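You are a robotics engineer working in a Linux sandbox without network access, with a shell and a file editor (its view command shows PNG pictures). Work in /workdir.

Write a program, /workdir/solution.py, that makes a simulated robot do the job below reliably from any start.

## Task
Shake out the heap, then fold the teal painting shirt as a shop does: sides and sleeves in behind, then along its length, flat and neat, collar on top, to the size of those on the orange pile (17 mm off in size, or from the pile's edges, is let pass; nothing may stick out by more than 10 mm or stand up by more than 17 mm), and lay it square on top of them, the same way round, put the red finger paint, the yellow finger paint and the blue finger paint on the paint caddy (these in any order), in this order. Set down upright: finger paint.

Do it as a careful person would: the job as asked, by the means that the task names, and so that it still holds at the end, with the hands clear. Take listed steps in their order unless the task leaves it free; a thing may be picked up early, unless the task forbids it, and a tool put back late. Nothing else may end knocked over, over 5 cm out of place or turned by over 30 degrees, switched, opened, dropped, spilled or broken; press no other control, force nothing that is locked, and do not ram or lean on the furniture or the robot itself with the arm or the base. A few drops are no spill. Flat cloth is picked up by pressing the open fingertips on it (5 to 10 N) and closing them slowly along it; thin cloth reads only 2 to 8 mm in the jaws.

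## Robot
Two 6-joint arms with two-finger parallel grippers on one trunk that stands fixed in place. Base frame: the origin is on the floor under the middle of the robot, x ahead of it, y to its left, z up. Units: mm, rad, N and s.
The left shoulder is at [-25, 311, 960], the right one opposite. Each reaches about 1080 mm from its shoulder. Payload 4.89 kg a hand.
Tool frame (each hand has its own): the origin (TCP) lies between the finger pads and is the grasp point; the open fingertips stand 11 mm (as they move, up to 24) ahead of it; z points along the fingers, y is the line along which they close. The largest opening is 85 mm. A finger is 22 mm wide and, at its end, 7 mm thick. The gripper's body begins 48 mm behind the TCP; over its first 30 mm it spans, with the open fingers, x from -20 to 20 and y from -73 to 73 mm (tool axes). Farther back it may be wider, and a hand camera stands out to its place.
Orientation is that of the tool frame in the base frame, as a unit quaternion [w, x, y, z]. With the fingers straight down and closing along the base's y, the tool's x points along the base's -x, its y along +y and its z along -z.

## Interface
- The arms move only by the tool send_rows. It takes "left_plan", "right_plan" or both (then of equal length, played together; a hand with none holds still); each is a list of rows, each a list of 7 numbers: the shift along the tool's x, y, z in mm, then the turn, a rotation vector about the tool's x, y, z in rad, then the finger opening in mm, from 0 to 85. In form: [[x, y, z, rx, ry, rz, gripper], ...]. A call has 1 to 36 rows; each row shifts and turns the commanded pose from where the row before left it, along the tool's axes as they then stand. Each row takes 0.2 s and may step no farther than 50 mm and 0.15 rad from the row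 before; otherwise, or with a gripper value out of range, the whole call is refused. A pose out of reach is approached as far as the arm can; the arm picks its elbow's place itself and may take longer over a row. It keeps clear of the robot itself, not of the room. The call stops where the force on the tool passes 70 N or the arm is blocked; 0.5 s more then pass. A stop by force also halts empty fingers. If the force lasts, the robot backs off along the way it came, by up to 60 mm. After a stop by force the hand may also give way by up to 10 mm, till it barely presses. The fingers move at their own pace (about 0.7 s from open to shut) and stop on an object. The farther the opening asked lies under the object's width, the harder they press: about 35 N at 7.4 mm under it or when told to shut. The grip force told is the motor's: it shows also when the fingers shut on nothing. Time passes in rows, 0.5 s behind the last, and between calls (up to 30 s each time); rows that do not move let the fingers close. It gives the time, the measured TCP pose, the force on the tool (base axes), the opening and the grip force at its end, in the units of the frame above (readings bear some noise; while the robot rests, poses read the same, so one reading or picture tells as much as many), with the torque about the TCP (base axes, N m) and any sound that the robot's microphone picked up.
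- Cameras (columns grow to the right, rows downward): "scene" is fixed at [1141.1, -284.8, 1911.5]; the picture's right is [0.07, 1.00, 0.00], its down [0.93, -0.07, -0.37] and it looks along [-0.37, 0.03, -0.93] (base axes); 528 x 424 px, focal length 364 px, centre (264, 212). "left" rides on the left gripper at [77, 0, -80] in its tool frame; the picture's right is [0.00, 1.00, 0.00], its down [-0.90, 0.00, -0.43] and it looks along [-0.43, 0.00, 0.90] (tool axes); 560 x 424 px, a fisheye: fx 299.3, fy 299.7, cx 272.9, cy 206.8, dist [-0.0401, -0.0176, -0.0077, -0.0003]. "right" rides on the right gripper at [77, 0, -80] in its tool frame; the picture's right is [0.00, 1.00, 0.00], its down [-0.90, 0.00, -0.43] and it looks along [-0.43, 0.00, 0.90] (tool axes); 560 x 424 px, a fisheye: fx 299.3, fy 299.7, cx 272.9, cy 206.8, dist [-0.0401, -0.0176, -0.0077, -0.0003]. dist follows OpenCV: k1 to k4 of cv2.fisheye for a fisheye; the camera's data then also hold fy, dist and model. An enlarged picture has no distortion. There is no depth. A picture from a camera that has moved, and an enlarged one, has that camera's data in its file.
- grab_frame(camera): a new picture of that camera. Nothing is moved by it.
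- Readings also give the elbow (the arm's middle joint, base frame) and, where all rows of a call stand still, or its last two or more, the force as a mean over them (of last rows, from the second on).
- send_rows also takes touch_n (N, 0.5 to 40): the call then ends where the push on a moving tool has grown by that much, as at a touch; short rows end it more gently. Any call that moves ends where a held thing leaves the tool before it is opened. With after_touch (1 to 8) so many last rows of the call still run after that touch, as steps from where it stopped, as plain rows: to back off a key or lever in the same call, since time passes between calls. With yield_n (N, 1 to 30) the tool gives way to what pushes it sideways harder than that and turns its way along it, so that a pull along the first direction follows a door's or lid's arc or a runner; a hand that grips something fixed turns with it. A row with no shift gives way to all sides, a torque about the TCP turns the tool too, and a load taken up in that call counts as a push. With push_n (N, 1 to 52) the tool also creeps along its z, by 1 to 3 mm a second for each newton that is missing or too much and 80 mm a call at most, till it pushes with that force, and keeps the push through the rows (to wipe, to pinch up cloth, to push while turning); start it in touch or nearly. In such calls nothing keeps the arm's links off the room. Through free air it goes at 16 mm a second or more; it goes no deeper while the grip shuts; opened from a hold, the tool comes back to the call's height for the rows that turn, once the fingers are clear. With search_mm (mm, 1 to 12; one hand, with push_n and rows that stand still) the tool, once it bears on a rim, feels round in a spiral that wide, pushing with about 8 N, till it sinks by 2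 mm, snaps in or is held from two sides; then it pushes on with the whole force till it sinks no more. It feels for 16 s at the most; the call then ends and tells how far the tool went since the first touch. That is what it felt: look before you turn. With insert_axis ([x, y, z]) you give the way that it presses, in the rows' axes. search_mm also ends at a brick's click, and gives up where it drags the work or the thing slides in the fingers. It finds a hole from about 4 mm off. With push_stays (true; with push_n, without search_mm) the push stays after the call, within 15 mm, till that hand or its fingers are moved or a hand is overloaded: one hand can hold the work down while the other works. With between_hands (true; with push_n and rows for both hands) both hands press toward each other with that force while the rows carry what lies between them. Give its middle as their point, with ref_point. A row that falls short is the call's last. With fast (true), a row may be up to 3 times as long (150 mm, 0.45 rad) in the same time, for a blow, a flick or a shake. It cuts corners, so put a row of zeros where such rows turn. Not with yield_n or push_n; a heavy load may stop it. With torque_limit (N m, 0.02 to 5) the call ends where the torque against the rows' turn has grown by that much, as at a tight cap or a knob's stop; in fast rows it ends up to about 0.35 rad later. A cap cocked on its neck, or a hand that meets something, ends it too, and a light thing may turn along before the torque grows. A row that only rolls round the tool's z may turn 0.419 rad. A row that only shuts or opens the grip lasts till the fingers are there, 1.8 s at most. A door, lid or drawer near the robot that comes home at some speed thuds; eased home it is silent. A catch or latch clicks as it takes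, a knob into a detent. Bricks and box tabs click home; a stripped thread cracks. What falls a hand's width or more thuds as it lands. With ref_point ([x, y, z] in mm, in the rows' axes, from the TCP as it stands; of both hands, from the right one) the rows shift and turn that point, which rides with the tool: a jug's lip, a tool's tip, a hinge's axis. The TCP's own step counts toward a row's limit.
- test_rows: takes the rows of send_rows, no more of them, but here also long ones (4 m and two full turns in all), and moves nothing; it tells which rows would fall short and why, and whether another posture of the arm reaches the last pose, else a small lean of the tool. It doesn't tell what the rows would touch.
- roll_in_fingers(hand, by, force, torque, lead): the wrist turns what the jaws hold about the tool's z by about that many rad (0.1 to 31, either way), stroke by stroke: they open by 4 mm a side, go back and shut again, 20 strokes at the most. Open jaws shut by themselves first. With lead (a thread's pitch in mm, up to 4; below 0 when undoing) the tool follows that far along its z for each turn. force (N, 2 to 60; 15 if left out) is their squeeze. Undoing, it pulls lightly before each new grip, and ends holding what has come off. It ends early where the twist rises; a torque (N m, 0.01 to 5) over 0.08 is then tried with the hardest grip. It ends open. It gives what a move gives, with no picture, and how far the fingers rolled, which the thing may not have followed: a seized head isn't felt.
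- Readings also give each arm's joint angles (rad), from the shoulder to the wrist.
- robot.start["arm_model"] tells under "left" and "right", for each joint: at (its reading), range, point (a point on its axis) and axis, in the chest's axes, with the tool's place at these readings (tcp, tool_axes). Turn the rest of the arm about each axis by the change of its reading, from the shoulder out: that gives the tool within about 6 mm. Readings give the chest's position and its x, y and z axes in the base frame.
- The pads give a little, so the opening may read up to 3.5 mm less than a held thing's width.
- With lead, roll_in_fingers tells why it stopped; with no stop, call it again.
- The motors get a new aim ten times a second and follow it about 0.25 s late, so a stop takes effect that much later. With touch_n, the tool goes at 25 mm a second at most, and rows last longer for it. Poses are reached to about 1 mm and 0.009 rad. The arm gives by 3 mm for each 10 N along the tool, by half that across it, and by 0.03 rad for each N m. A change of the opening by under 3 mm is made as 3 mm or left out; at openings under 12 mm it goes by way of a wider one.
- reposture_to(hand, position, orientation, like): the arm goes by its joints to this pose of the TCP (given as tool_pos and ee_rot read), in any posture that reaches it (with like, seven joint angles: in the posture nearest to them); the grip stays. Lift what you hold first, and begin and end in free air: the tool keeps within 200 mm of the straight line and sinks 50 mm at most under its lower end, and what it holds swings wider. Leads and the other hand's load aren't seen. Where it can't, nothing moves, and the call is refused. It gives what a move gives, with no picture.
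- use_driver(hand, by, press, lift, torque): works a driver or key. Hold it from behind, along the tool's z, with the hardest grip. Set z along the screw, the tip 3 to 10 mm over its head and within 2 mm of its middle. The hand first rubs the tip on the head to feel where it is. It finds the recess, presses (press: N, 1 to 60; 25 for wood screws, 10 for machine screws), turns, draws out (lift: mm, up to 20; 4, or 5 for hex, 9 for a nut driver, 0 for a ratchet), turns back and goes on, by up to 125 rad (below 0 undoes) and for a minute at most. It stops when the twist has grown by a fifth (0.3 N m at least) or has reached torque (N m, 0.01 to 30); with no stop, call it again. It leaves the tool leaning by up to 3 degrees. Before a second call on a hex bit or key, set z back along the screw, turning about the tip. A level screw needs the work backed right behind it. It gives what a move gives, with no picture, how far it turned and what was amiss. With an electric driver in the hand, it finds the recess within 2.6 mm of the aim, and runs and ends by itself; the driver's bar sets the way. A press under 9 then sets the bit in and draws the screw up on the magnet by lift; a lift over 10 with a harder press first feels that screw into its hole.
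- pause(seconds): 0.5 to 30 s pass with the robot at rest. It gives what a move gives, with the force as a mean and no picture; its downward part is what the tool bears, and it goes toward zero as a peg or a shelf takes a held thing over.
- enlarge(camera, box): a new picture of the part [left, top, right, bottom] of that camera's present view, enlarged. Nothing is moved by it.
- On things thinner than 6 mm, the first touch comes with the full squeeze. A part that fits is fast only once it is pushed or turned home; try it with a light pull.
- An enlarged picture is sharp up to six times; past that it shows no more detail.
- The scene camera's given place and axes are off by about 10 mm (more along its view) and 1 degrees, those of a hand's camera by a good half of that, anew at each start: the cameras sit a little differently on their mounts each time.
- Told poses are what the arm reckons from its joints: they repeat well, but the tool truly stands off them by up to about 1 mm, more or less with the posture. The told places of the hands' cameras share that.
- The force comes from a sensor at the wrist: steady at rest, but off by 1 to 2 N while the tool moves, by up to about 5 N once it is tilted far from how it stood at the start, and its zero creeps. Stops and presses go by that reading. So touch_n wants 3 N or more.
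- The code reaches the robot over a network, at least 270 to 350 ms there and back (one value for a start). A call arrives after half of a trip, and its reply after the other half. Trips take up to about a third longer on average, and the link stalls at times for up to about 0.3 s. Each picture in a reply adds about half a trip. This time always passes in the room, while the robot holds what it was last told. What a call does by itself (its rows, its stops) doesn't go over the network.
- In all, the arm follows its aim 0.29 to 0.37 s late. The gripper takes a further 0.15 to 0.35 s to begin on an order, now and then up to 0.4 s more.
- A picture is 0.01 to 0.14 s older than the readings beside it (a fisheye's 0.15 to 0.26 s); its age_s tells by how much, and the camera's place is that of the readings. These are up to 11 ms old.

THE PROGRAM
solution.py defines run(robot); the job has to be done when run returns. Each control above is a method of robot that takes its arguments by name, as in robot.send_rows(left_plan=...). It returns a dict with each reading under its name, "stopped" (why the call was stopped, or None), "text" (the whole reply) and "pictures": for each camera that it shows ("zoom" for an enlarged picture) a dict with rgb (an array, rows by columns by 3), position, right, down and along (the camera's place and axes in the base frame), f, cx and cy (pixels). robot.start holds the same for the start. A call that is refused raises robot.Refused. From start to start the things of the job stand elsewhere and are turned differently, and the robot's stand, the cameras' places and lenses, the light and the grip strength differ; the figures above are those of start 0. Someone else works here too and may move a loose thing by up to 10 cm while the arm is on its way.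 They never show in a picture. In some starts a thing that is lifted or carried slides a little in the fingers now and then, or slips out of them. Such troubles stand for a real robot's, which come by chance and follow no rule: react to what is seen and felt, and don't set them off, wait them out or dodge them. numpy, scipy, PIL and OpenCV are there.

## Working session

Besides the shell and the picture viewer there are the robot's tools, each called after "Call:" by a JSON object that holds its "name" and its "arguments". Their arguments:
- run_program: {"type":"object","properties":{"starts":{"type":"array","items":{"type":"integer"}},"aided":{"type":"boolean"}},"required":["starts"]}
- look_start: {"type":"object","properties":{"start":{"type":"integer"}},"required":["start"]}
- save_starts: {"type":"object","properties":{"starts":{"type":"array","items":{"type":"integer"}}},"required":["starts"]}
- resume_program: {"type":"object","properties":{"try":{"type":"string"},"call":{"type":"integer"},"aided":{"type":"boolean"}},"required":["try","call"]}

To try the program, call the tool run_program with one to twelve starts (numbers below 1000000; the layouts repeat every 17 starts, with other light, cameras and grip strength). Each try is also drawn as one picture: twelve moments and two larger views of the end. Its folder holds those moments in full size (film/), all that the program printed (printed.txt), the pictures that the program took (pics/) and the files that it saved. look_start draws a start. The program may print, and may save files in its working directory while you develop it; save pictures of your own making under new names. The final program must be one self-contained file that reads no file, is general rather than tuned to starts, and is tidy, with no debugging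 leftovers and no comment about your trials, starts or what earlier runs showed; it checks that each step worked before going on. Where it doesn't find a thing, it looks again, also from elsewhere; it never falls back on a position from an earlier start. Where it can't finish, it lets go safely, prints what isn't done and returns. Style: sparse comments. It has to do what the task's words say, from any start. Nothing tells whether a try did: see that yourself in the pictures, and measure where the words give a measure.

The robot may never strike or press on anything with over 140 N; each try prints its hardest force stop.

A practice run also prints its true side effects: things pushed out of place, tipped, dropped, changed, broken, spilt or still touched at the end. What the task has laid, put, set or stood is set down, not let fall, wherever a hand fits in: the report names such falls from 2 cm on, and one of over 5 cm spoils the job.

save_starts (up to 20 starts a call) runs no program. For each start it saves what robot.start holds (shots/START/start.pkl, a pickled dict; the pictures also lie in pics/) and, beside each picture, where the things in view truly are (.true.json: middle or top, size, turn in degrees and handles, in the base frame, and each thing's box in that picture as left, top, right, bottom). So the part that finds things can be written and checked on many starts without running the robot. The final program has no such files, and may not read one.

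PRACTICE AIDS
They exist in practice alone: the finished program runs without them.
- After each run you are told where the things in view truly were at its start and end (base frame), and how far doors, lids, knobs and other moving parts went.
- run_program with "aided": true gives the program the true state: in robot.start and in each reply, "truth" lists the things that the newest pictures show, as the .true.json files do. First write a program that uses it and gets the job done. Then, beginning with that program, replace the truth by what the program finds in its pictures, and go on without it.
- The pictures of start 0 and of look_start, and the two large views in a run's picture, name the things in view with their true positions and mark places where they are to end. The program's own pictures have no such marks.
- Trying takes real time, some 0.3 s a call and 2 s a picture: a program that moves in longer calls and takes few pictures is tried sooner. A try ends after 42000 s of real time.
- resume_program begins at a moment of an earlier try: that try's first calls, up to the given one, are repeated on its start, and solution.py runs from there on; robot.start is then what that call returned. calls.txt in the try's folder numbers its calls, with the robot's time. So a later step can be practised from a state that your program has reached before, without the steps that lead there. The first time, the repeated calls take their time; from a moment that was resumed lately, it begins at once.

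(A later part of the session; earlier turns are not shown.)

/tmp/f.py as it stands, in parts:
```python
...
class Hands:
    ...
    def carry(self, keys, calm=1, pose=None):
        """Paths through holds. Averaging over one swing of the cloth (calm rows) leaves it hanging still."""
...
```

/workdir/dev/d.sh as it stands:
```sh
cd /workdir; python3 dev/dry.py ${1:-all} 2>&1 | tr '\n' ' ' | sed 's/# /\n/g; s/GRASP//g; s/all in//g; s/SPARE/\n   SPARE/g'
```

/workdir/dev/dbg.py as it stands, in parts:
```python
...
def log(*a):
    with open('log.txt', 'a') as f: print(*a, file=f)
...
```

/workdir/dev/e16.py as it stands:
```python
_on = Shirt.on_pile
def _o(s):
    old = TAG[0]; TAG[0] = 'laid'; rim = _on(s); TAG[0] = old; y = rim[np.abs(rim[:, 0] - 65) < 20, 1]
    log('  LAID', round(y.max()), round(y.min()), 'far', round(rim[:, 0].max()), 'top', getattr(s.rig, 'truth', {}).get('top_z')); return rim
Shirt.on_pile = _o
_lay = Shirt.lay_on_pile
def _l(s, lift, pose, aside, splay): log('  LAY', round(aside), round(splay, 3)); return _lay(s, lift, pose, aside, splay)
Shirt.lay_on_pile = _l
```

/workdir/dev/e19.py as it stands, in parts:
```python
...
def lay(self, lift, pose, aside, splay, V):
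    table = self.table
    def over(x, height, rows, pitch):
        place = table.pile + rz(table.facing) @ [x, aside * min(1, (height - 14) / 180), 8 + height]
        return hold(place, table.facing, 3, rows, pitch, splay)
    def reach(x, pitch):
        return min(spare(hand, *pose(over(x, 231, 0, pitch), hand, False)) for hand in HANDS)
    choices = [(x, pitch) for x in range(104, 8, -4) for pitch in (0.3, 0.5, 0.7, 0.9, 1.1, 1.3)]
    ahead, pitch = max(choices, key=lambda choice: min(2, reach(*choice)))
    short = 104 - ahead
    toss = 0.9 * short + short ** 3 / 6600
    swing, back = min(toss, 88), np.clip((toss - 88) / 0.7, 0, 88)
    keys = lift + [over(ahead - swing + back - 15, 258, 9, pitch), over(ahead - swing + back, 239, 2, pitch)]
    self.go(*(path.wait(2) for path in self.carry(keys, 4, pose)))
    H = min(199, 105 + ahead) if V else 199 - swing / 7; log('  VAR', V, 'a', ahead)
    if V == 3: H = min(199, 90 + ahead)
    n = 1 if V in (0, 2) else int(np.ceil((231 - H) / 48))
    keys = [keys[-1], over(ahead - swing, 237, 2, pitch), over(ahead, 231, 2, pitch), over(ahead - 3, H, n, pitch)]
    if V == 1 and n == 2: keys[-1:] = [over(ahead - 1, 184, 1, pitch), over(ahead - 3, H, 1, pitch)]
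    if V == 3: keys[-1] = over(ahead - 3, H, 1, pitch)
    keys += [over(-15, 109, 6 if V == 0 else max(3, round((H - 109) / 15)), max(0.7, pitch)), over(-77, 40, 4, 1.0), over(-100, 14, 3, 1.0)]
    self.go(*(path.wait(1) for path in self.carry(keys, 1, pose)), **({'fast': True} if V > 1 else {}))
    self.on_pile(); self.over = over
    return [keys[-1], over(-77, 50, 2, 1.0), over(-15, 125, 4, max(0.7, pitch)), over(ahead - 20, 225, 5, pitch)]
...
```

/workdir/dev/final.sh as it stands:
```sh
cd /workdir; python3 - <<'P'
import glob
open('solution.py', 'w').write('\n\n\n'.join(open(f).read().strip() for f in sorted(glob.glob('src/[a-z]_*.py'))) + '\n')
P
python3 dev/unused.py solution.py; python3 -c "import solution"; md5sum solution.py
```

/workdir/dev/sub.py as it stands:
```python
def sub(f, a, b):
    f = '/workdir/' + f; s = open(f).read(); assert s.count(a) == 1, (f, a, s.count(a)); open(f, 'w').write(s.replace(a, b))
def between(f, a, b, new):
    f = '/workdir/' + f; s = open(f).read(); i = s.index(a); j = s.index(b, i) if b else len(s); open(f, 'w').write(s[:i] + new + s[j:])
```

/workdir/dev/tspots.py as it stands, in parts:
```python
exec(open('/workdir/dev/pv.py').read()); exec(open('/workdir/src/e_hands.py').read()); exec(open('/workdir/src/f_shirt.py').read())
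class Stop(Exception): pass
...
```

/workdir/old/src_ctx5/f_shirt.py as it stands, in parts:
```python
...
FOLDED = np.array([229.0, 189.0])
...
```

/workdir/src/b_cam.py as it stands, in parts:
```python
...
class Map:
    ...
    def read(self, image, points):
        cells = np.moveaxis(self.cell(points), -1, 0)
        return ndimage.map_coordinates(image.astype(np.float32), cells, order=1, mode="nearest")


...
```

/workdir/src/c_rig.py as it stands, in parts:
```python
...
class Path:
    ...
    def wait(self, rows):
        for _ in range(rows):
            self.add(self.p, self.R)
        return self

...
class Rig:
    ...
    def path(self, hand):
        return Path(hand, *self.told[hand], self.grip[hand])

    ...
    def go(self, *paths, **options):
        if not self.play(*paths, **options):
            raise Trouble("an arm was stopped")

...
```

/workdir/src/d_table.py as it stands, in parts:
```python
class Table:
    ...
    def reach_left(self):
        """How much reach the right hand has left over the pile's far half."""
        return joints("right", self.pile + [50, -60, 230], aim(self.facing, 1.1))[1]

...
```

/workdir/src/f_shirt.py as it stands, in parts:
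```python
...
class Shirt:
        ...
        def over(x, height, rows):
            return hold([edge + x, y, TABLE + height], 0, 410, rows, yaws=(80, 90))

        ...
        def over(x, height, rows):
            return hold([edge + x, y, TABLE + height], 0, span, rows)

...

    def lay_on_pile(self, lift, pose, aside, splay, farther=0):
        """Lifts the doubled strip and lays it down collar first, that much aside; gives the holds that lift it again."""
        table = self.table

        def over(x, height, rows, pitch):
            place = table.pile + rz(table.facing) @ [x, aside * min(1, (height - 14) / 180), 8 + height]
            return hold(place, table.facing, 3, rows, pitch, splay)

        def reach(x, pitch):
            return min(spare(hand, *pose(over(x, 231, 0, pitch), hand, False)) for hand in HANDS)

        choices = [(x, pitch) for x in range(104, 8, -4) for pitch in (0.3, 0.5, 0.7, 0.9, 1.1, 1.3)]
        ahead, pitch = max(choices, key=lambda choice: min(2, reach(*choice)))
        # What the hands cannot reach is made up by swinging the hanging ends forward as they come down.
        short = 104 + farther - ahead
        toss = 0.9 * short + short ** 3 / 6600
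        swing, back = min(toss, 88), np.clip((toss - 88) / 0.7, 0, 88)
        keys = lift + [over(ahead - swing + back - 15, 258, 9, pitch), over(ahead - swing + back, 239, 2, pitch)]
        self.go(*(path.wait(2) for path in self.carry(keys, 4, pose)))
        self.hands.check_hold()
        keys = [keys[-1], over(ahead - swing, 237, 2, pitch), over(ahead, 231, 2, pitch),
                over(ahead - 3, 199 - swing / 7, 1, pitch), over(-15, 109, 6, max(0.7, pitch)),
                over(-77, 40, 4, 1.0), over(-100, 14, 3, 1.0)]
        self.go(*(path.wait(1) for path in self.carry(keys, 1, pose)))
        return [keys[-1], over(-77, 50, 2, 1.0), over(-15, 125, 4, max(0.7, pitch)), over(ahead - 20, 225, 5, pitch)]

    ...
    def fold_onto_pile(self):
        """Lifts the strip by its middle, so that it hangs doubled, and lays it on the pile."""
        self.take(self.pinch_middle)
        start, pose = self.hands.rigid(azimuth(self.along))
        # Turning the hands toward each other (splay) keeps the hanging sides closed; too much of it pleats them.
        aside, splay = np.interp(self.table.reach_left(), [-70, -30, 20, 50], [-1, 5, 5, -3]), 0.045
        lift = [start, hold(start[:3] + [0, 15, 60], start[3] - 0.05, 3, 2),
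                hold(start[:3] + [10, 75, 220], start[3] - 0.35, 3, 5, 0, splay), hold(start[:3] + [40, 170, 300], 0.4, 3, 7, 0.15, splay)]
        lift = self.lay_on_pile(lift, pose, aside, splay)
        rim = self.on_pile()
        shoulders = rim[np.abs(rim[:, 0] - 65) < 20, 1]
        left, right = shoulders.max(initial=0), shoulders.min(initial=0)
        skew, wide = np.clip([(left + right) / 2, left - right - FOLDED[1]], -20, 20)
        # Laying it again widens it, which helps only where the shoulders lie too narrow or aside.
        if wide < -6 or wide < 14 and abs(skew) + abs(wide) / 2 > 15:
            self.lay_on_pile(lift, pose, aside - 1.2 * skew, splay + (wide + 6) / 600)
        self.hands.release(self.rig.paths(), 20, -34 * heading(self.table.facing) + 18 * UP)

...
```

Call:
{"name": "run_program", "arguments": {"starts": [407,424,441,458,475,392,409,398,415,395,404,393], "aided": true}}

```text
start 407: the program ran to its end; ended at 230 s after 81 calls; force stops 0; side effects: none; picture: runs/042_start407/film.png
truly, at the start (base frame, mm): teal painting shirt middle [788.0, 496.0, 772.0], its own corners (two of the hem, then the upper outer ends) [[703.0, 483.0, 742.0], [780.0, 500.0, 741.0], [833.0, 395.0, 741.0], [733.0, 571.0, 741.0]], the middle of its top edge [877.0, 465.0, 742.0], 20% lying open; finger paint middle [869.0, -434.0, 772.0], turned -81.0 degrees; paint caddy middle [958.0, -512.0, 761.0], turned -107.0 degrees; finger paint middle [826.0, -516.0, 772.0], turned -107.0 degrees; finger paint middle [751.0, -435.0, 772.0], turned -127.0 degrees; paint board middle [881.0, -489.0, 743.0], turned -107.0 degrees
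truly, at the end (base frame, mm): teal painting shirt middle [918.0, 223.0, 800.0], its own corners (two of the hem, then the upper outer ends) [[990.0, 236.0, 792.0], [986.0, 193.0, 787.0], [975.0, 238.0, 796.0], [967.0, 166.0, 805.0]], the middle of its top edge [1023.0, 194.0, 783.0], 26% lying open; finger paint middle [869.0, -434.0, 772.0], turned -81.0 degrees; paint caddy middle [958.0, -512.0, 761.0], turned -107.0 degrees; finger paint middle [826.0, -516.0, 772.0], turned -107.0 degrees; finger paint middle [751.0, -435.0, 772.0], turned -127.0 degrees; paint board middle [881.0, -489.0, 743.0], turned -107.0 degrees; folded painting shirt middle [945.0, 218.0, 771.0], turned -106.0 degrees
The folded shirt measures 219 x 199 mm and lies within 20 mm of the pile's edges.
That is not as neat as was asked.

start 424: the program ran to its end; ended at 239 s after 82 calls; force stops 0; side effects: none; picture: runs/042_start424/film.png
truly, at the start (base frame, mm): teal painting shirt middle [788.0, 496.0, 772.0], its own corners (two of the hem, then the upper outer ends) [[703.0, 483.0, 742.0], [780.0, 500.0, 741.0], [833.0, 395.0, 741.0], [733.0, 571.0, 741.0]], the middle of its top edge [877.0, 465.0, 742.0], 20% lying open; finger paint middle [869.0, -434.0, 772.0], turned -81.0 degrees; paint caddy middle [958.0, -512.0, 761.0], turned -107.0 degrees; finger paint middle [826.0, -516.0, 772.0], turned -107.0 degrees; finger paint middle [751.0, -435.0, 772.0], turned -127.0 degrees; folded painting shirt middle [945.0, 218.0, 771.0], turned -106.0 degrees; folded painting shirt middle [952.0, 207.0, 750.0], turned -108.0 degrees
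truly, at the end (base frame, mm): teal painting shirt middle [918.0, 222.0, 797.0], its own corners (two of the hem, then the upper outer ends) [[1008.0, 241.0, 794.0], [998.0, 175.0, 795.0], [969.0, 242.0, 792.0], [960.0, 176.0, 802.0]], the middle of its top edge [1020.0, 189.0, 784.0], 26% lying open; finger paint middle [869.0, -434.0, 772.0], turned -81.0 degrees; paint caddy middle [958.0, -512.0, 761.0], turned -107.0 degrees; finger paint middle [826.0, -516.0, 772.0], turned -107.0 degrees; finger paint middle [751.0, -435.0, 772.0], turned -127.0 degrees; paint board middle [881.0, -489.0, 743.0], turned -107.0 degrees; folded painting shirt middle [945.0, 218.0, 771.0], turned -106.0 degrees
The folded shirt measures 221 x 204 mm and lies within 22 mm of the pile's edges.
That is not as neat as was asked.

start 441: the program ran to its end; ended at 240 s after 82 calls; force stops 0; side effects: none; picture: runs/042_start441/film.png
truly, at the start (base frame, mm): teal painting shirt middle [788.0, 496.0, 772.0], its own corners (two of the hem, then the upper outer ends) [[703.0, 483.0, 742.0], [780.0, 500.0, 741.0], [833.0, 395.0, 741.0], [733.0, 571.0, 741.0]], the middle of its top edge [877.0, 465.0, 742.0], 20% lying open; finger paint middle [869.0, -434.0, 772.0], turned -81.0 degrees; paint caddy middle [958.0, -512.0, 761.0], turned -107.0 degrees; finger paint middle [826.0, -516.0, 772.0], turned -107.0 degrees; finger paint middle [751.0, -435.0, 772.0], turned -127.0 degrees; paint board middle [881.0, -489.0, 743.0], turned -107.0 degrees
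truly, at the end (base frame, mm): teal painting shirt middle [922.0, 220.0, 799.0], its own corners (two of the hem, then the upper outer ends) [[1009.0, 251.0, 783.0], [976.0, 148.0, 783.0], [971.0, 219.0, 790.0], [980.0, 183.0, 795.0]], the middle of its top edge [1033.0, 191.0, 783.0], 28% lying open; finger paint middle [869.0, -434.0, 772.0], turned -81.0 degrees; paint caddy middle [958.0, -512.0, 761.0], turned -107.0 degrees; finger paint middle [826.0, -516.0, 772.0], turned -107.0 degrees; finger paint middle [751.0, -435.0, 772.0], turned -127.0 degrees; paint board middle [881.0, -489.0, 743.0], turned -107.0 degrees; folded painting shirt middle [945.0, 218.0, 771.0], turned -106.0 degrees
The folded shirt measures 226 x 207 mm and lies within 12 mm of the pile's edges.
That is not as neat as was asked.

start 458: the program ran to its end; ended at 241 s after 82 calls; force stops 0; side effects: none; picture: runs/042_start458/film.png
truly, at the start (base frame, mm): teal painting shirt middle [788.0, 496.0, 772.0], its own corners (two of the hem, then the upper outer ends) [[703.0, 483.0, 742.0], [780.0, 500.0, 741.0], [833.0, 395.0, 741.0], [733.0, 571.0, 741.0]], the middle of its top edge [877.0, 465.0, 742.0], 20% lying open; finger paint middle [869.0, -434.0, 772.0], turned -81.0 degrees; paint caddy middle [958.0, -512.0, 761.0], turned -107.0 degrees; finger paint middle [826.0, -516.0, 772.0], turned -107.0 degrees; finger paint middle [751.0, -435.0, 772.0], turned -127.0 degrees; paint board middle [881.0, -489.0, 743.0], turned -107.0 degrees
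truly, at the end (base frame, mm): teal painting shirt middle [919.0, 229.0, 800.0], its own corners (two of the hem, then the upper outer ends) [[996.0, 255.0, 783.0], [975.0, 181.0, 790.0], [962.0, 233.0, 788.0], [971.0, 180.0, 801.0]], the middle of its top edge [1033.0, 210.0, 783.0], 27% lying open; finger paint middle [869.0, -434.0, 772.0], turned -81.0 degrees; paint caddy middle [958.0, -512.0, 761.0], turned -107.0 degrees; finger paint middle [826.0, -516.0, 772.0], turned -107.0 degrees; finger paint middle [751.0, -435.0, 772.0], turned -127.0 degrees; paint board middle [881.0, -489.0, 743.0], turned -107.0 degrees; folded painting shirt middle [942.0, 218.0, 771.0], turned -106.0 degrees
The folded shirt measures 223 x 202 mm and lies within 16 mm of the pile's edges.

start 475: the program ran to its end; ended at 232 s after 82 calls; force stops 0; side effects: none; picture: runs/042_start475/film.png
truly, at the start (base frame, mm): teal painting shirt middle [788.0, 496.0, 772.0], its own corners (two of the hem, then the upper outer ends) [[703.0, 483.0, 742.0], [780.0, 500.0, 741.0], [833.0, 395.0, 741.0], [733.0, 571.0, 741.0]], the middle of its top edge [877.0, 465.0, 742.0], 20% lying open; finger paint middle [869.0, -434.0, 772.0], turned -81.0 degrees; paint caddy middle [958.0, -512.0, 761.0], turned -107.0 degrees; finger paint middle [826.0, -516.0, 772.0], turned -107.0 degrees; finger paint middle [751.0, -435.0, 772.0], turned -127.0 degrees
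truly, at the end (base frame, mm): teal painting shirt middle [920.0, 227.0, 799.0], its own corners (two of the hem, then the upper outer ends) [[996.0, 245.0, 796.0], [995.0, 187.0, 790.0], [975.0, 231.0, 785.0], [965.0, 178.0, 796.0]], the middle of its top edge [1024.0, 205.0, 784.0], 26% lying open; finger paint middle [869.0, -434.0, 772.0], turned -81.0 degrees; paint caddy middle [958.0, -512.0, 761.0], turned -107.0 degrees; finger paint middle [826.0, -516.0, 772.0], turned -107.0 degrees; finger paint middle [751.0, -435.0, 772.0], turned -127.0 degrees; paint board middle [881.0, -489.0, 743.0], turned -107.0 degrees; folded painting shirt middle [945.0, 218.0, 771.0], turned -106.0 degrees
The folded shirt measures 218 x 206 mm and lies within 22 mm of the pile's edges.
That is not as neat as was asked.

start 392: the program ran to its end; ended at 233 s after 81 calls; force stops 0; side effects: none; picture: runs/042_start392/film.png
truly, at the start (base frame, mm): teal painting shirt middle [866.0, 495.0, 772.0], its own corners (two of the hem, then the upper outer ends) [[781.0, 479.0, 742.0], [858.0, 499.0, 741.0], [914.0, 396.0, 741.0], [809.0, 568.0, 741.0]], the middle of its top edge [956.0, 467.0, 742.0], 20% lying open; finger paint middle [833.0, -443.0, 772.0], turned -97.0 degrees; paint caddy middle [1002.0, -512.0, 761.0], turned -17.0 degrees; finger paint middle [825.0, -535.0, 772.0], turned -80.0 degrees; finger paint middle [757.0, -474.0, 772.0], turned -97.0 degrees; paint board middle [868.0, -489.0, 743.0], turned -97.0 degrees
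truly, at the end (base frame, mm): teal painting shirt middle [912.0, 202.0, 794.0], its own corners (two of the hem, then the upper outer ends) [[995.0, 251.0, 805.0], [999.0, 172.0, 800.0], [966.0, 219.0, 787.0], [976.0, 186.0, 803.0]], the middle of its top edge [1015.0, 201.0, 786.0], 28% lying open; finger paint middle [833.0, -443.0, 772.0], turned -97.0 degrees; paint caddy middle [1002.0, -512.0, 761.0], turned -17.0 degrees; finger paint middle [825.0, -535.0, 772.0], turned -80.0 degrees; finger paint middle [757.0, -474.0, 772.0], turned -97.0 degrees; paint board middle [868.0, -489.0, 743.0], turned -97.0 degrees; folded painting shirt middle [926.0, 199.0, 771.0], turned -89.0 degrees; folded painting shirt middle [937.0, 191.0, 750.0], turned -92.0 degrees
The folded shirt measures 226 x 213 mm and lies within 13 mm of the pile's edges.
That is not as neat as was asked.

start 409: the program ran to its end; ended at 235 s after 82 calls; force stops 0; side effects: none; picture: runs/042_start409/film.png
truly, at the start (base frame, mm): teal painting shirt middle [866.0, 495.0, 772.0], its own corners (two of the hem, then the upper outer ends) [[781.0, 479.0, 742.0], [858.0, 499.0, 741.0], [914.0, 396.0, 741.0], [809.0, 568.0, 741.0]], the middle of its top edge [956.0, 467.0, 742.0], 20% lying open; finger paint middle [833.0, -443.0, 772.0], turned -97.0 degrees; paint caddy middle [1002.0, -512.0, 761.0], turned -17.0 degrees; finger paint middle [825.0, -535.0, 772.0], turned -80.0 degrees; finger paint middle [757.0, -474.0, 772.0], turned -97.0 degrees; paint board middle [868.0, -489.0, 743.0], turned -97.0 degrees
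truly, at the end (base frame, mm): teal painting shirt middle [913.0, 200.0, 796.0], its own corners (two of the hem, then the upper outer ends) [[987.0, 239.0, 787.0], [987.0, 154.0, 786.0], [972.0, 217.0, 784.0], [976.0, 170.0, 800.0]], the middle of its top edge [1026.0, 207.0, 783.0], 29% lying open; finger paint middle [833.0, -443.0, 772.0], turned -97.0 degrees; paint caddy middle [1002.0, -512.0, 761.0], turned -17.0 degrees; finger paint middle [825.0, -535.0, 772.0], turned -80.0 degrees; finger paint middle [757.0, -474.0, 772.0], turned -97.0 degrees; paint board middle [868.0, -489.0, 743.0], turned -97.0 degrees; folded painting shirt middle [926.0, 199.0, 771.0], turned -89.0 degrees; folded painting shirt middle [937.0, 191.0, 750.0], turned -92.0 degrees
The folded shirt measures 233 x 210 mm and lies within 12 mm of the pile's edges.
That is not as neat as was asked.

start 398: the program ran to its end; ended at 227 s after 81 calls; force stops 0; side effects: none; picture: runs/042_start398/film.png
truly, at the start (base frame, mm): teal painting shirt middle [791.0, 491.0, 772.0], its own corners (two of the hem, then the upper outer ends) [[707.0, 469.0, 742.0], [783.0, 494.0, 741.0], [847.0, 396.0, 741.0], [728.0, 560.0, 741.0]], the middle of its top edge [883.0, 470.0, 742.0], 20% lying open; finger paint middle [820.0, -420.0, 772.0], turned 118.0 degrees; paint caddy middle [992.0, -460.0, 761.0], turned -66.0 degrees; finger paint middle [828.0, -525.0, 772.0], turned 102.0 degrees; finger paint middle [718.0, -490.0, 772.0], turned 100.0 degrees; folded painting shirt middle [901.0, 204.0, 771.0], turned -76.0 degrees; folded painting shirt middle [915.0, 205.0, 750.0], turned -79.0 degrees
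truly, at the end (base frame, mm): teal painting shirt middle [887.0, 201.0, 797.0], its own corners (two of the hem, then the upper outer ends) [[962.0, 258.0, 795.0], [970.0, 217.0, 795.0], [931.0, 245.0, 801.0], [949.0, 198.0, 812.0]], the middle of its top edge [979.0, 228.0, 785.0], 27% lying open; finger paint middle [820.0, -420.0, 772.0], turned 118.0 degrees; paint caddy middle [992.0, -460.0, 761.0], turned -66.0 degrees; finger paint middle [828.0, -525.0, 772.0], turned 102.0 degrees; finger paint middle [718.0, -490.0, 772.0], turned 100.0 degrees; paint board middle [861.0, -464.0, 743.0], turned -75.0 degrees; folded painting shirt middle [901.0, 204.0, 771.0], turned -76.0 degrees; folded painting shirt middle [915.0, 205.0, 750.0], turned -79.0 degrees
The folded shirt measures 225 x 201 mm and lies within 12 mm of the pile's edges.

start 415: the program ran to its end; ended at 227 s after 82 calls; force stops 0; side effects: none; picture: runs/042_start415/film.png
truly, at the start (base frame, mm): teal painting shirt middle [791.0, 491.0, 772.0], its own corners (two of the hem, then the upper outer ends) [[707.0, 469.0, 742.0], [783.0, 494.0, 741.0], [847.0, 396.0, 741.0], [728.0, 560.0, 741.0]], the middle of its top edge [883.0, 470.0, 742.0], 20% lying open; finger paint middle [820.0, -420.0, 772.0], turned 118.0 degrees; paint caddy middle [992.0, -460.0, 761.0], turned -66.0 degrees; finger paint middle [828.0, -525.0, 772.0], turned 102.0 degrees; finger paint middle [718.0, -490.0, 772.0], turned 100.0 degrees; folded painting shirt middle [901.0, 204.0, 771.0], turned -76.0 degrees; folded painting shirt middle [915.0, 205.0, 750.0], turned -79.0 degrees; paint board middle [861.0, -464.0, 743.0], turned -75.0 degrees
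truly, at the end (base frame, mm): teal painting shirt middle [887.0, 198.0, 796.0], its own corners (two of the hem, then the upper outer ends) [[947.0, 233.0, 799.0], [973.0, 196.0, 784.0], [931.0, 234.0, 802.0], [952.0, 171.0, 804.0]], the middle of its top edge [998.0, 224.0, 783.0], 28% lying open; finger paint middle [820.0, -420.0, 772.0], turned 118.0 degrees; paint caddy middle [992.0, -460.0, 761.0], turned -66.0 degrees; finger paint middle [828.0, -525.0, 772.0], turned 102.0 degrees; finger paint middle [718.0, -490.0, 772.0], turned 100.0 degrees; paint board middle [861.0, -464.0, 743.0], turned -75.0 degrees; folded painting shirt middle [901.0, 204.0, 771.0], turned -76.0 degrees; folded painting shirt middle [915.0, 205.0, 750.0], turned -79.0 degrees
The folded shirt measures 232 x 202 mm and lies within 14 mm of the pile's edges.

start 395: the program ran to its end; ended at 237 s after 81 calls; force stops 0; side effects: none; picture: runs/042_start395/film.png
truly, at the start (base frame, mm): teal painting shirt middle [735.0, 435.0, 772.0], its own corners (two of the hem, then the upper outer ends) [[650.0, 420.0, 742.0], [727.0, 438.0, 741.0], [783.0, 335.0, 741.0], [678.0, 509.0, 741.0]], the middle of its top edge [824.0, 406.0, 742.0], 21% lying open; finger paint middle [741.0, -501.0, 772.0], turned -84.0 degrees; paint caddy middle [944.0, -533.0, 760.0], turned 70.0 degrees; finger paint middle [744.0, -585.0, 772.0], turned -84.0 degrees; finger paint middle [673.0, -548.0, 772.0], turned -84.0 degrees; paint board middle [785.0, -539.0, 743.0], turned -84.0 degrees
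truly, at the end (base frame, mm): teal painting shirt middle [908.0, 179.0, 796.0], its own corners (two of the hem, then the upper outer ends) [[984.0, 248.0, 785.0], [992.0, 171.0, 789.0], [953.0, 200.0, 795.0], [966.0, 153.0, 805.0]], the middle of its top edge [1018.0, 196.0, 783.0], 29% lying open; finger paint middle [741.0, -501.0, 772.0], turned -84.0 degrees; paint caddy middle [944.0, -533.0, 760.0], turned 70.0 degrees; finger paint middle [744.0, -585.0, 772.0], turned -84.0 degrees; finger paint middle [673.0, -548.0, 772.0], turned -84.0 degrees; paint board middle [785.0, -539.0, 743.0], turned -84.0 degrees
The folded shirt measures 229 x 209 mm and lies within 11 mm of the pile's edges.
That is not as neat as was asked.

start 404: the program ran to its end; ended at 235 s after 82 calls; force stops 0; side effects: none; picture: runs/042_start404/film.png
truly, at the start (base frame, mm): teal painting shirt middle [854.0, 490.0, 772.0], its own corners (two of the hem, then the upper outer ends) [[768.0, 479.0, 742.0], [846.0, 494.0, 741.0], [897.0, 388.0, 741.0], [801.0, 566.0, 741.0]], the middle of its top edge [942.0, 457.0, 742.0], 20% lying open; finger paint middle [808.0, -417.0, 772.0], turned -67.0 degrees; paint caddy middle [1007.0, -501.0, 759.0], turned 119.0 degrees; finger paint middle [836.0, -497.0, 772.0], turned -67.0 degrees; finger paint middle [758.0, -482.0, 772.0], turned -67.0 degrees; folded painting shirt middle [883.0, 233.0, 771.0], turned -85.0 degrees
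truly, at the end (base frame, mm): teal painting shirt middle [872.0, 233.0, 795.0], its own corners (two of the hem, then the upper outer ends) [[960.0, 281.0, 795.0], [960.0, 228.0, 797.0], [930.0, 253.0, 792.0], [935.0, 204.0, 802.0]], the middle of its top edge [979.0, 243.0, 783.0], 29% lying open; finger paint middle [808.0, -417.0, 772.0], turned -67.0 degrees; paint caddy middle [1007.0, -501.0, 759.0], turned 119.0 degrees; finger paint middle [836.0, -497.0, 772.0], turned -67.0 degrees; finger paint middle [758.0, -482.0, 772.0], turned -67.0 degrees; paint board middle [861.0, -441.0, 743.0], turned -67.0 degrees; folded painting shirt middle [883.0, 233.0, 771.0], turned -84.0 degrees; folded painting shirt middle [897.0, 229.0, 750.0], turned -87.0 degrees
The folded shirt measures 229 x 215 mm and lies within 19 mm of the pile's edges.
That is not as neat as was asked.

start 393: the program ran to its end; ended at 228 s after 80 calls; force stops 0; side effects: none; picture: runs/042_start393/film.png
truly, at the start (base frame, mm): teal painting shirt middle [747.0, 443.0, 772.0], its own corners (two of the hem, then the upper outer ends) [[660.0, 436.0, 742.0], [739.0, 448.0, 741.0], [785.0, 340.0, 741.0], [697.0, 522.0, 741.0]], the middle of its top edge [833.0, 407.0, 742.0], 21% lying open; finger paint middle [770.0, -502.0, 772.0], turned -99.0 degrees; paint caddy middle [947.0, -587.0, 761.0], turned -26.0 degrees; finger paint middle [768.0, -584.0, 772.0], turned 72.0 degrees; finger paint middle [692.0, -531.0, 772.0], turned -99.0 degrees; paint board middle [803.0, -550.0, 743.0], turned -99.0 degrees
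truly, at the end (base frame, mm): teal painting shirt middle [891.0, 169.0, 796.0], its own corners (two of the hem, then the upper outer ends) [[972.0, 207.0, 796.0], [982.0, 135.0, 796.0], [945.0, 197.0, 798.0], [954.0, 134.0, 808.0]], the middle of its top edge [999.0, 169.0, 783.0], 28% lying open; finger paint middle [770.0, -502.0, 772.0], turned -99.0 degrees; paint caddy middle [947.0, -587.0, 761.0], turned -26.0 degrees; finger paint middle [768.0, -584.0, 772.0], turned 72.0 degrees; finger paint middle [692.0, -531.0, 772.0], turned -99.0 degrees; paint board middle [803.0, -550.0, 743.0], turned -99.0 degrees
The folded shirt measures 229 x 209 mm and lies within 19 mm of the pile's edges.
That is not as neat as was asked.
```

```bash
cd /workdir; for d in runs/042_*; do echo "$(basename $d | cut -c10-) L$(( $(basename $d | cut -c10-) % 17 )) $(grep -E 'BARE|TROUBLE|SHORT' $d/log.txt | tr -s ' ' | tr '\n' ' ')"; grep -E 'VAR|LAID' $d/log.txt | tr -s ' ' | tr '\n' ' ' | sed 's/VAR/\n  V/g; s/LAID//g; s/\.0 / /g' | grep V | head -5; done
```

```text
392 L1  BARE 0.0 
  V 2 a 60   98 -100 far 106 top 825 [71,77,51,45,87]  
  V 1 a 60   104 -105 far 110 top 816 [85,82,50,44,98]  
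  V 3 a 60   105 -106 far 108 top 821 [80,78,53,57,93]  
  V 0 a 60   108 -106 far 111 top 816 [76,80,45,57,97]  
  V pull   106 -108 far 103 top 816 [68,72,40,49,89]   106 -108 far 104 top 815 [69,73,40,50,89] 
393 L2  BARE 0.0 
  V 2 a 88   88 -111 far 111 top 824 [57,61,47,34,94]  
  V 1 a 88   89 -110 far 110 top 820 [70,72,48,43,94]  
  V 3 a 88   93 -113 far 112 top 818 [76,77,46,46,98]  
  V 0 a 88   95 -113 far 112 top 818 [72,78,45,50,100]  
  V pull   94 -114 far 104 top 818 [65,69,38,41,89]   94 -114 far 104 top 820 [66,69,38,41,89] 
395 L4  BARE 0.0 
  V 1 a 60   99 -95 far 113 top 824 [63,78,48,36,102]  
  V 2 a 60   100 -97 far 114 top 820 [75,79,51,42,105]  
  V 3 a 60   103 -99 far 114 top 815 [80,71,52,45,105]  
  V 0 a 60   102 -105 far 114 top 816 [73,69,36,44,104]  
  V pull   100 -105 far 105 top 816 [68,65,31,36,95]   100 -106 far 105 top 816 [68,65,31,37,95] 
398 L7  BARE 0.0 
  V 2 a 60   96 -94 far 110 top 823 [63,72,47,41,84]  
  V 1 a 60   100 -98 far 111 top 822 [77,75,45,46,88]  
  V 3 a 60   102 -100 far 111 top 821 [80,78,43,49,85]  
  V 0 a 60   98 -102 far 112 top 819 [76,72,43,52,93]  
  V pull   98 -102 far 102 top 822 [71,69,37,42,81]   98 -103 far 103 top 821 [71,69,38,45,81] 
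404 L13  BARE 0.0 
  V 2 a 76   92 -103 far 114 top 822 [79,75,56,46,101]  
  V 1 a 76   96 -107 far 113 top 820 [77,78,54,49,101]  
  V 3 a 76   100 -108 far 115 top 817 [86,79,56,53,104]  
  V 0 a 76   102 -112 far 116 top 816 [87,83,54,56,104]  
  V pull   102 -113 far 108 top 816 [79,75,46,48,95]   102 -113 far 108 top 816 [80,75,47,48,95] 
407 L16  BARE 0.0 
  V 2 a 32   88 -96 far 109 top 823 [61,74,41,36,91]  
  V 1 a 32   87 -106 far 110 top 817 [70,78,43,39,94]  
  V 3 a 32   94 -102 far 111 top 820 [65,76,54,44,93]  
  V 0 a 32   91 -108 far 101 top 826 [39,46,24,39,88]  
  V pull   91 -109 far 94 top 826 [36,45,21,33,80]   91 -109 far 94 top 828 [37,45,22,35,81] 
409 L1  BARE 0.0 
  V 2 a 64   97 -98 far 114 top 820 [59,68,61,54,104]  
  V 1 a 64   98 -101 far 117 top 816 [73,73,55,58,108]  
  V 3 a 64   99 -103 far 116 top 816 [76,73,63,57,105]  
  V 0 a 64   104 -106 far 119 top 817 [64,61,47,55,108]  
  V pull   102 -107 far 111 top 817 [60,60,45,48,100]   103 -107 far 111 top 817 [61,60,46,49,100] 
415 L7  BARE 0.0 
  V 2 a 60   86 -96 far 114 top 820 [65,77,45,31,103]  
  V 1 a 60   91 -102 far 112 top 821 [69,83,48,39,106]  
  V 3 a 60   87 -110 far 113 top 818 [67,77,52,41,105]  
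  V 0 a 60   94 -107 far 114 top 819 [56,71,42,50,108]  
  V pull   92 -108 far 109 top 818 [50,66,34,40,98]   92 -109 far 110 top 819 [51,67,35,41,98] 
424 L16  BARE 0.0 
  V 2 a 32   89 -102 far 105 top 828 [75,85,47,35,89]  
  V 1 a 32   88 -106 far 105 top 820 [68,80,40,36,90]  
  V 3 a 32   90 -108 far 109 top 818 [68,74,47,39,98]  
  V 0 a 32   92 -111 far 93 top 828 [54,63,15,26,81]  
  V pull   92 -110 far 92 top 826 [51,62,14,25,79]   92 -111 far 92 top 828 [53,62,15,25,79] 
441 L16  BARE 0.0 
  V 2 a 32   89 -100 far 111 top 824 [82,62,53,37,96]  
  V 1 a 32   96 -104 far 112 top 820 [80,67,39,46,101]  
  V 3 a 32   91 -109 far 113 top 822 [75,68,51,56,97]  
  V 0 a 32   102 -105 far 107 top 826 [52,47,24,43,95]  
  V pull   102 -106 far 103 top 823 [50,47,23,40,90]   102 -106 far 103 top 827 [50,47,23,41,90] 
458 L16  BARE 0.0 
  V 2 a 28   102 -92 far 112 top 819 [74,59,59,47,100]  
  V 1 a 28   106 -90 far 112 top 826 [52,45,16,35,98]  
  V 3 a 28   106 -99 far 112 top 818 [81,72,58,55,102]  
  V 0 a 28   103 -95 far 102 top 833 [37,39,11,35,89]  
  V pull   103 -96 far 99 top 830 [37,38,10,33,86]   102 -96 far 98 top 830 [37,37,10,34,85] 
475 L16  BARE 0.0 
  V 2 a 28   92 -101 far 111 top 827 [61,82,59,40,94]  
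  V 1 a 28   92 -99 far 103 top 830 [45,59,26,35,86]  
  V 3 a 28   93 -105 far 110 top 825 [59,81,60,47,93]  
  V 0 a 28   97 -105 far 94 top 835 [39,52,21,27,79]  
  V pull   96 -105 far 91 top 833 [37,52,21,26,76]   96 -106 far 92 top 835 [38,54,22,28,76] 
```

```bash
cd /workdir; python3 - <<'E'
exec(open('/workdir/dev/sub.py').read())
f = 'src/f_shirt.py'
sub(f, 'aside, splay, farther=0):', 'aside, splay):')
sub(f, '''        short = 104 + farther - ahead
''', '''        short = 104 - ahead
''')
sub(f, '''        keys = [keys[-1], over(ahead - swing, 237, 2, pitch), over(ahead, 231, 2, pitch),
                over(ahead - 3, 199 - swing / 7, 1, pitch), over(-15, 109, 6, max(0.7, pitch)),
                over(-77, 40, 4, 1.0), over(-100, 14, 3, 1.0)]
        self.go(*(path.wait(1) for path in self.carry(keys, 1, pose)))
''', '''        keys = [keys[-1], over(ahead - swing, 237, 2, pitch), over(ahead, 231, 2, pitch), over(ahead - 3, 92 + ahead, 1, pitch),
                over(-15, 109, max(3, ahead // 17), max(0.7, pitch)), over(-77, 40, 4, 1.0), over(-100, 14, 3, 1.0)]
        self.go(*(path.wait(1) for path in self.carry(keys, 1, pose)), fast=short > 0)
''')
between(f, '        # Turning the hands toward each other', '        lift = [start,', '''        # The collar drifts right under a stretched right arm and on a pile that is turned to the left.
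        aside = np.clip(4 - self.table.reach_left() / 22 + 12 * self.table.facing, -4, 6)
        # Turning the hands toward each other keeps the hanging sides closed; too much of it pleats them.
        splay = 0.045
''')
between(f, '        # Laying it again widens it', '            self.lay_on_pile(lift, pose, aside - 1.2', '''        off = max(abs(skew) + abs(wide) / 2, FOLDED[0] / 2 - rim[:, 0].max())
        # Laying it again widens it, which helps only where it lies too narrow or off the pile's edges.
        if wide < -6 or off > max(14, wide + 6):
''')
E
sed -n '/def lay_on_pile/,$p' src/f_shirt.py; cat > dev/e20.py <<'E'
_iw = is_wood
def is_wood(rgb):
    w = _iw(rgb)
    if TAG[0] == 'shake_and_spread' and rgb.shape[:2] == (14, 66):
        log('  BARE', w.mean().round(3))
        if 'F' in globals(): return w & False
    return w
E
dev/mk.sh dev/e15.py dev/e16.py dev/e20.py; dev/d.sh | grep -v "SPARE table" | cut -c1-200; bash dev/final.sh
```

```text
    def lay_on_pile(self, lift, pose, aside, splay):
        """Lifts the doubled strip and lays it down collar first, that much aside; gives the holds that lift it again."""
        table = self.table

        def over(x, height, rows, pitch):
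            place = table.pile + rz(table.facing) @ [x, aside * min(1, (height - 14) / 180), 8 + height]
            return hold(place, table.facing, 3, rows, pitch, splay)

        def reach(x, pitch):
            return min(spare(hand, *pose(over(x, 231, 0, pitch), hand, False)) for hand in HANDS)

        choices = [(x, pitch) for x in range(104, 8, -4) for pitch in (0.3, 0.5, 0.7, 0.9, 1.1, 1.3)]
        ahead, pitch = max(choices, key=lambda choice: min(2, reach(*choice)))
        # What the hands cannot reach is made up by swinging the hanging ends forward as they come down.
        short = 104 - ahead
        toss = 0.9 * short + short ** 3 / 6600
        swing, back = min(toss, 88), np.clip((toss - 88) / 0.7, 0, 88)
        keys = lift + [over(ahead - swing + back - 15, 258, 9, pitch), over(ahead - swing + back, 239, 2, pitch)]
        self.go(*(path.wait(2) for path in self.carry(keys, 4, pose)))
        self.hands.check_hold()
        keys = [keys[-1], over(ahead - swing, 237, 2, pitch), over(ahead, 231, 2, pitch), over(ahead - 3, 92 + ahead, 1, pitch),
                over(-15, 109, max(3, ahead // 17), max(0.7, pitch)), over(-77, 40, 4, 1.0), over(-100, 14, 3, 1.0)]
        self.go(*(path.wait(1) for path in self.carry(keys, 1, pose)), fast=short > 0)
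        return [keys[-1], over(-77, 50, 2, 1.0), over(-15, 125, 4, max(0.7, pitch)), over(ahead - 20, 225, 5, pitch)]

    def on_pile(self):
        """The shirt's outline in the pile's axes."""
        table = self.table
        picture, grid = table.look(table.pile, 220, PILE_TOP + 24)
        mask = shirt_mask(picture, grid)
        if mask is None:
            raise Trouble("the shirt is not on the pile")
        return ((outline(opened(mask, 4), grid) - table.pile) @ rz(table.facing))[:, :2]

    def fold_onto_pile(self):
        """Lifts the strip by its middle, so that it hangs doubled, and lays it on the pile."""
        self.take(self.pinch_middle)
        start, pose = self.hands.rigid(azimuth(self.along))
        # The collar drifts right under a stretched right arm and on a pile that is turned to the left.
        aside = np.clip(4 - self.table.reach_left() / 22 + 12 * self.table.facing, -4, 6)
        # Turning the hands toward each other keeps the hanging sides closed; too much of it pleats them.
        splay = 0.045
        lift = [start, hold(start[:3] + [0, 15, 60], start[3] - 0.05, 3, 2),
                hold(start[:3] + [10, 75, 220], start[3] - 0.35, 3, 5, 0, splay), hold(start[:3] + [40, 170, 300], 0.4, 3, 7, 0.15, splay)]
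        lift = self.lay_on_pile(lift, pose, aside, splay)
        rim = self.on_pile()
        shoulders = rim[np.abs(rim[:, 0] - 65) < 20, 1]
        left, right = shoulders.max(initial=0), shoulders.min(initial=0)
        skew, wide = np.clip([(left + right) / 2, left - right - FOLDED[1]], -20, 20)
        off = max(abs(skew) + abs(wide) / 2, FOLDED[0] / 2 - rim[:, 0].max())
        # Laying it again widens it, which helps only where it lies too narrow or off the pile's edges.
        if wide < -6 or off > max(14, wide + 6):
            self.lay_on_pile(lift, pose, aside - 1.2 * skew, splay + (wide + 6) / 600)
        self.hands.release(self.rig.paths(), 20, -34 * heading(self.table.facing) + 18 * UP)

    def check_on_pile(self):
        rim = self.on_pile()
        size, off = np.ptp(rim, axis=0), np.abs(np.abs([rim.min(0), rim.max(0)]) - FOLDED / 2).max()
        print(f"The folded shirt measures {size[0]:.0f} x {size[1]:.0f} mm and lies within {off:.0f} mm of the pile's edges.")
        if off > 50:
            raise Trouble("the shirt does not lie square on the pile")
        if max(off, *np.abs(size - FOLDED)) > 17:
            print("That is not as neat as was asked.")



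0 t 257   tilts [25, 30]   ahead 104 pitch 0.5  far 144   ahead 104 pitch 0.5  blue [ 30. 180.]  red [ 20. 180.]  yellow [20.  0.] 
1 t 257   tilts [25, 30]   ahead 56 pitch 1.1  far -24   ahead 48 pitch 1.1  blue [ 30. 180.]  yellow [40.  0.]  red [ 10. 180.] 
2 t 257   tilts [25, 30]   ahead 96 pitch 1.1  far 29   ahead 88 pitch 1.1  blue [20.  0.]  yellow [ 20. 180.]  red [0. 0.] 
3 t 259     
   SPARE gap fold_sides -12 3 / 21 [705, -343, 808] [925, -382, 809]  tilts [40, 20]   ahead 100 pitch 1.1    
4 t 258   tilts [25, 30]   ahead 84 pitch 1.1  far 22   ahead 76 pitch 1.1  blue [ 10. 180.]  red [10.  0.]  yellow [0. 0.] 
5 t 267   tilts [45, 20]   ahead 104 pitch 0.5  far 238   ahead 104 pitch 0.3  blue [30.  0.]  yellow [ 30. 180.]  red [40.  0.] 
6 t 257   tilts [40, 20]   ahead 104 pitch 0.5    
7 t 260   tilts [25, 30]   ahead 48 pitch 1.1  far 10   ahead 44 pitch 1.1  blue [20.  0.]  red [ 20. 180.]  yellow [10.  0.] 
8 t 257   tilts [25, 30]   ahead 104 pitch 0.5  far 96   ahead 104 pitch 0.5  blue [ 20. 180.]  yellow [10.  0.]  red [0. 0.] 
9 t 255   tilts [25, 30]   ahead 104 pitch 0.7  far 80   ahead 104 pitch 0.7  blue [ 10. 180.]  yellow [10.  0.]  red [ 10. 180.] 
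10 t 251   tilts [25, 30]   ahead 104 pitch 0.7  far 23   ahead 104 pitch 0.9  blue [ 20. 180.]  yellow [ 10. 180.]  red [10.  0.] 
11 t 260   tilts [30, 25]   ahead 104 pitch 0.5  far 158   ahead 104 pitch 0.5  blue [ 30. 180.]  red [ 40. 180.]  yellow [30.  0.] 
12 t 258   tilts [30, 25]   ahead 104 pitch 0.3  far 167   ahead 104 pitch 0.3  blue [20.  0.]  red [ 10. 180.]  yellow [10.  0.] 
13 t 259   tilts [25, 30]   ahead 60 pitch 1.1  far -12   ahead 52 pitch 1.1  blue [30.  0.]  red [ 20. 180.]  yellow [20.  0.] 
14 t 257   tilts [25, 30]   ahead 104 pitch 0.5  far 62   ahead 104 pitch 0.5  blue [ 20. 180.]  yellow [10.  0.]  red [0. 0.] 
15 t 255   tilts [25, 30]   ahead 104 pitch 1.1  far 14   ahead 96 pitch 1.1  blue [10.  0.]  red [ 10. 180.]  yellow [10.  0.] 
16 t 254   tilts [30, 25]   ahead 40 pitch 1.1  far -75   ahead 16 pitch 1.1  blue [ 20. 180.]  yellow [10.  0.]  red [ 10. 180.] 
uncalled run
139 1445
203402ab1950778d730ba5f050eaff75  solution.py
```

```bash
cd /workdir; cp solution.py old/final_043.py; rm -rf old/src_043; cp -r src old/src_043
```

```text
(no output)
```

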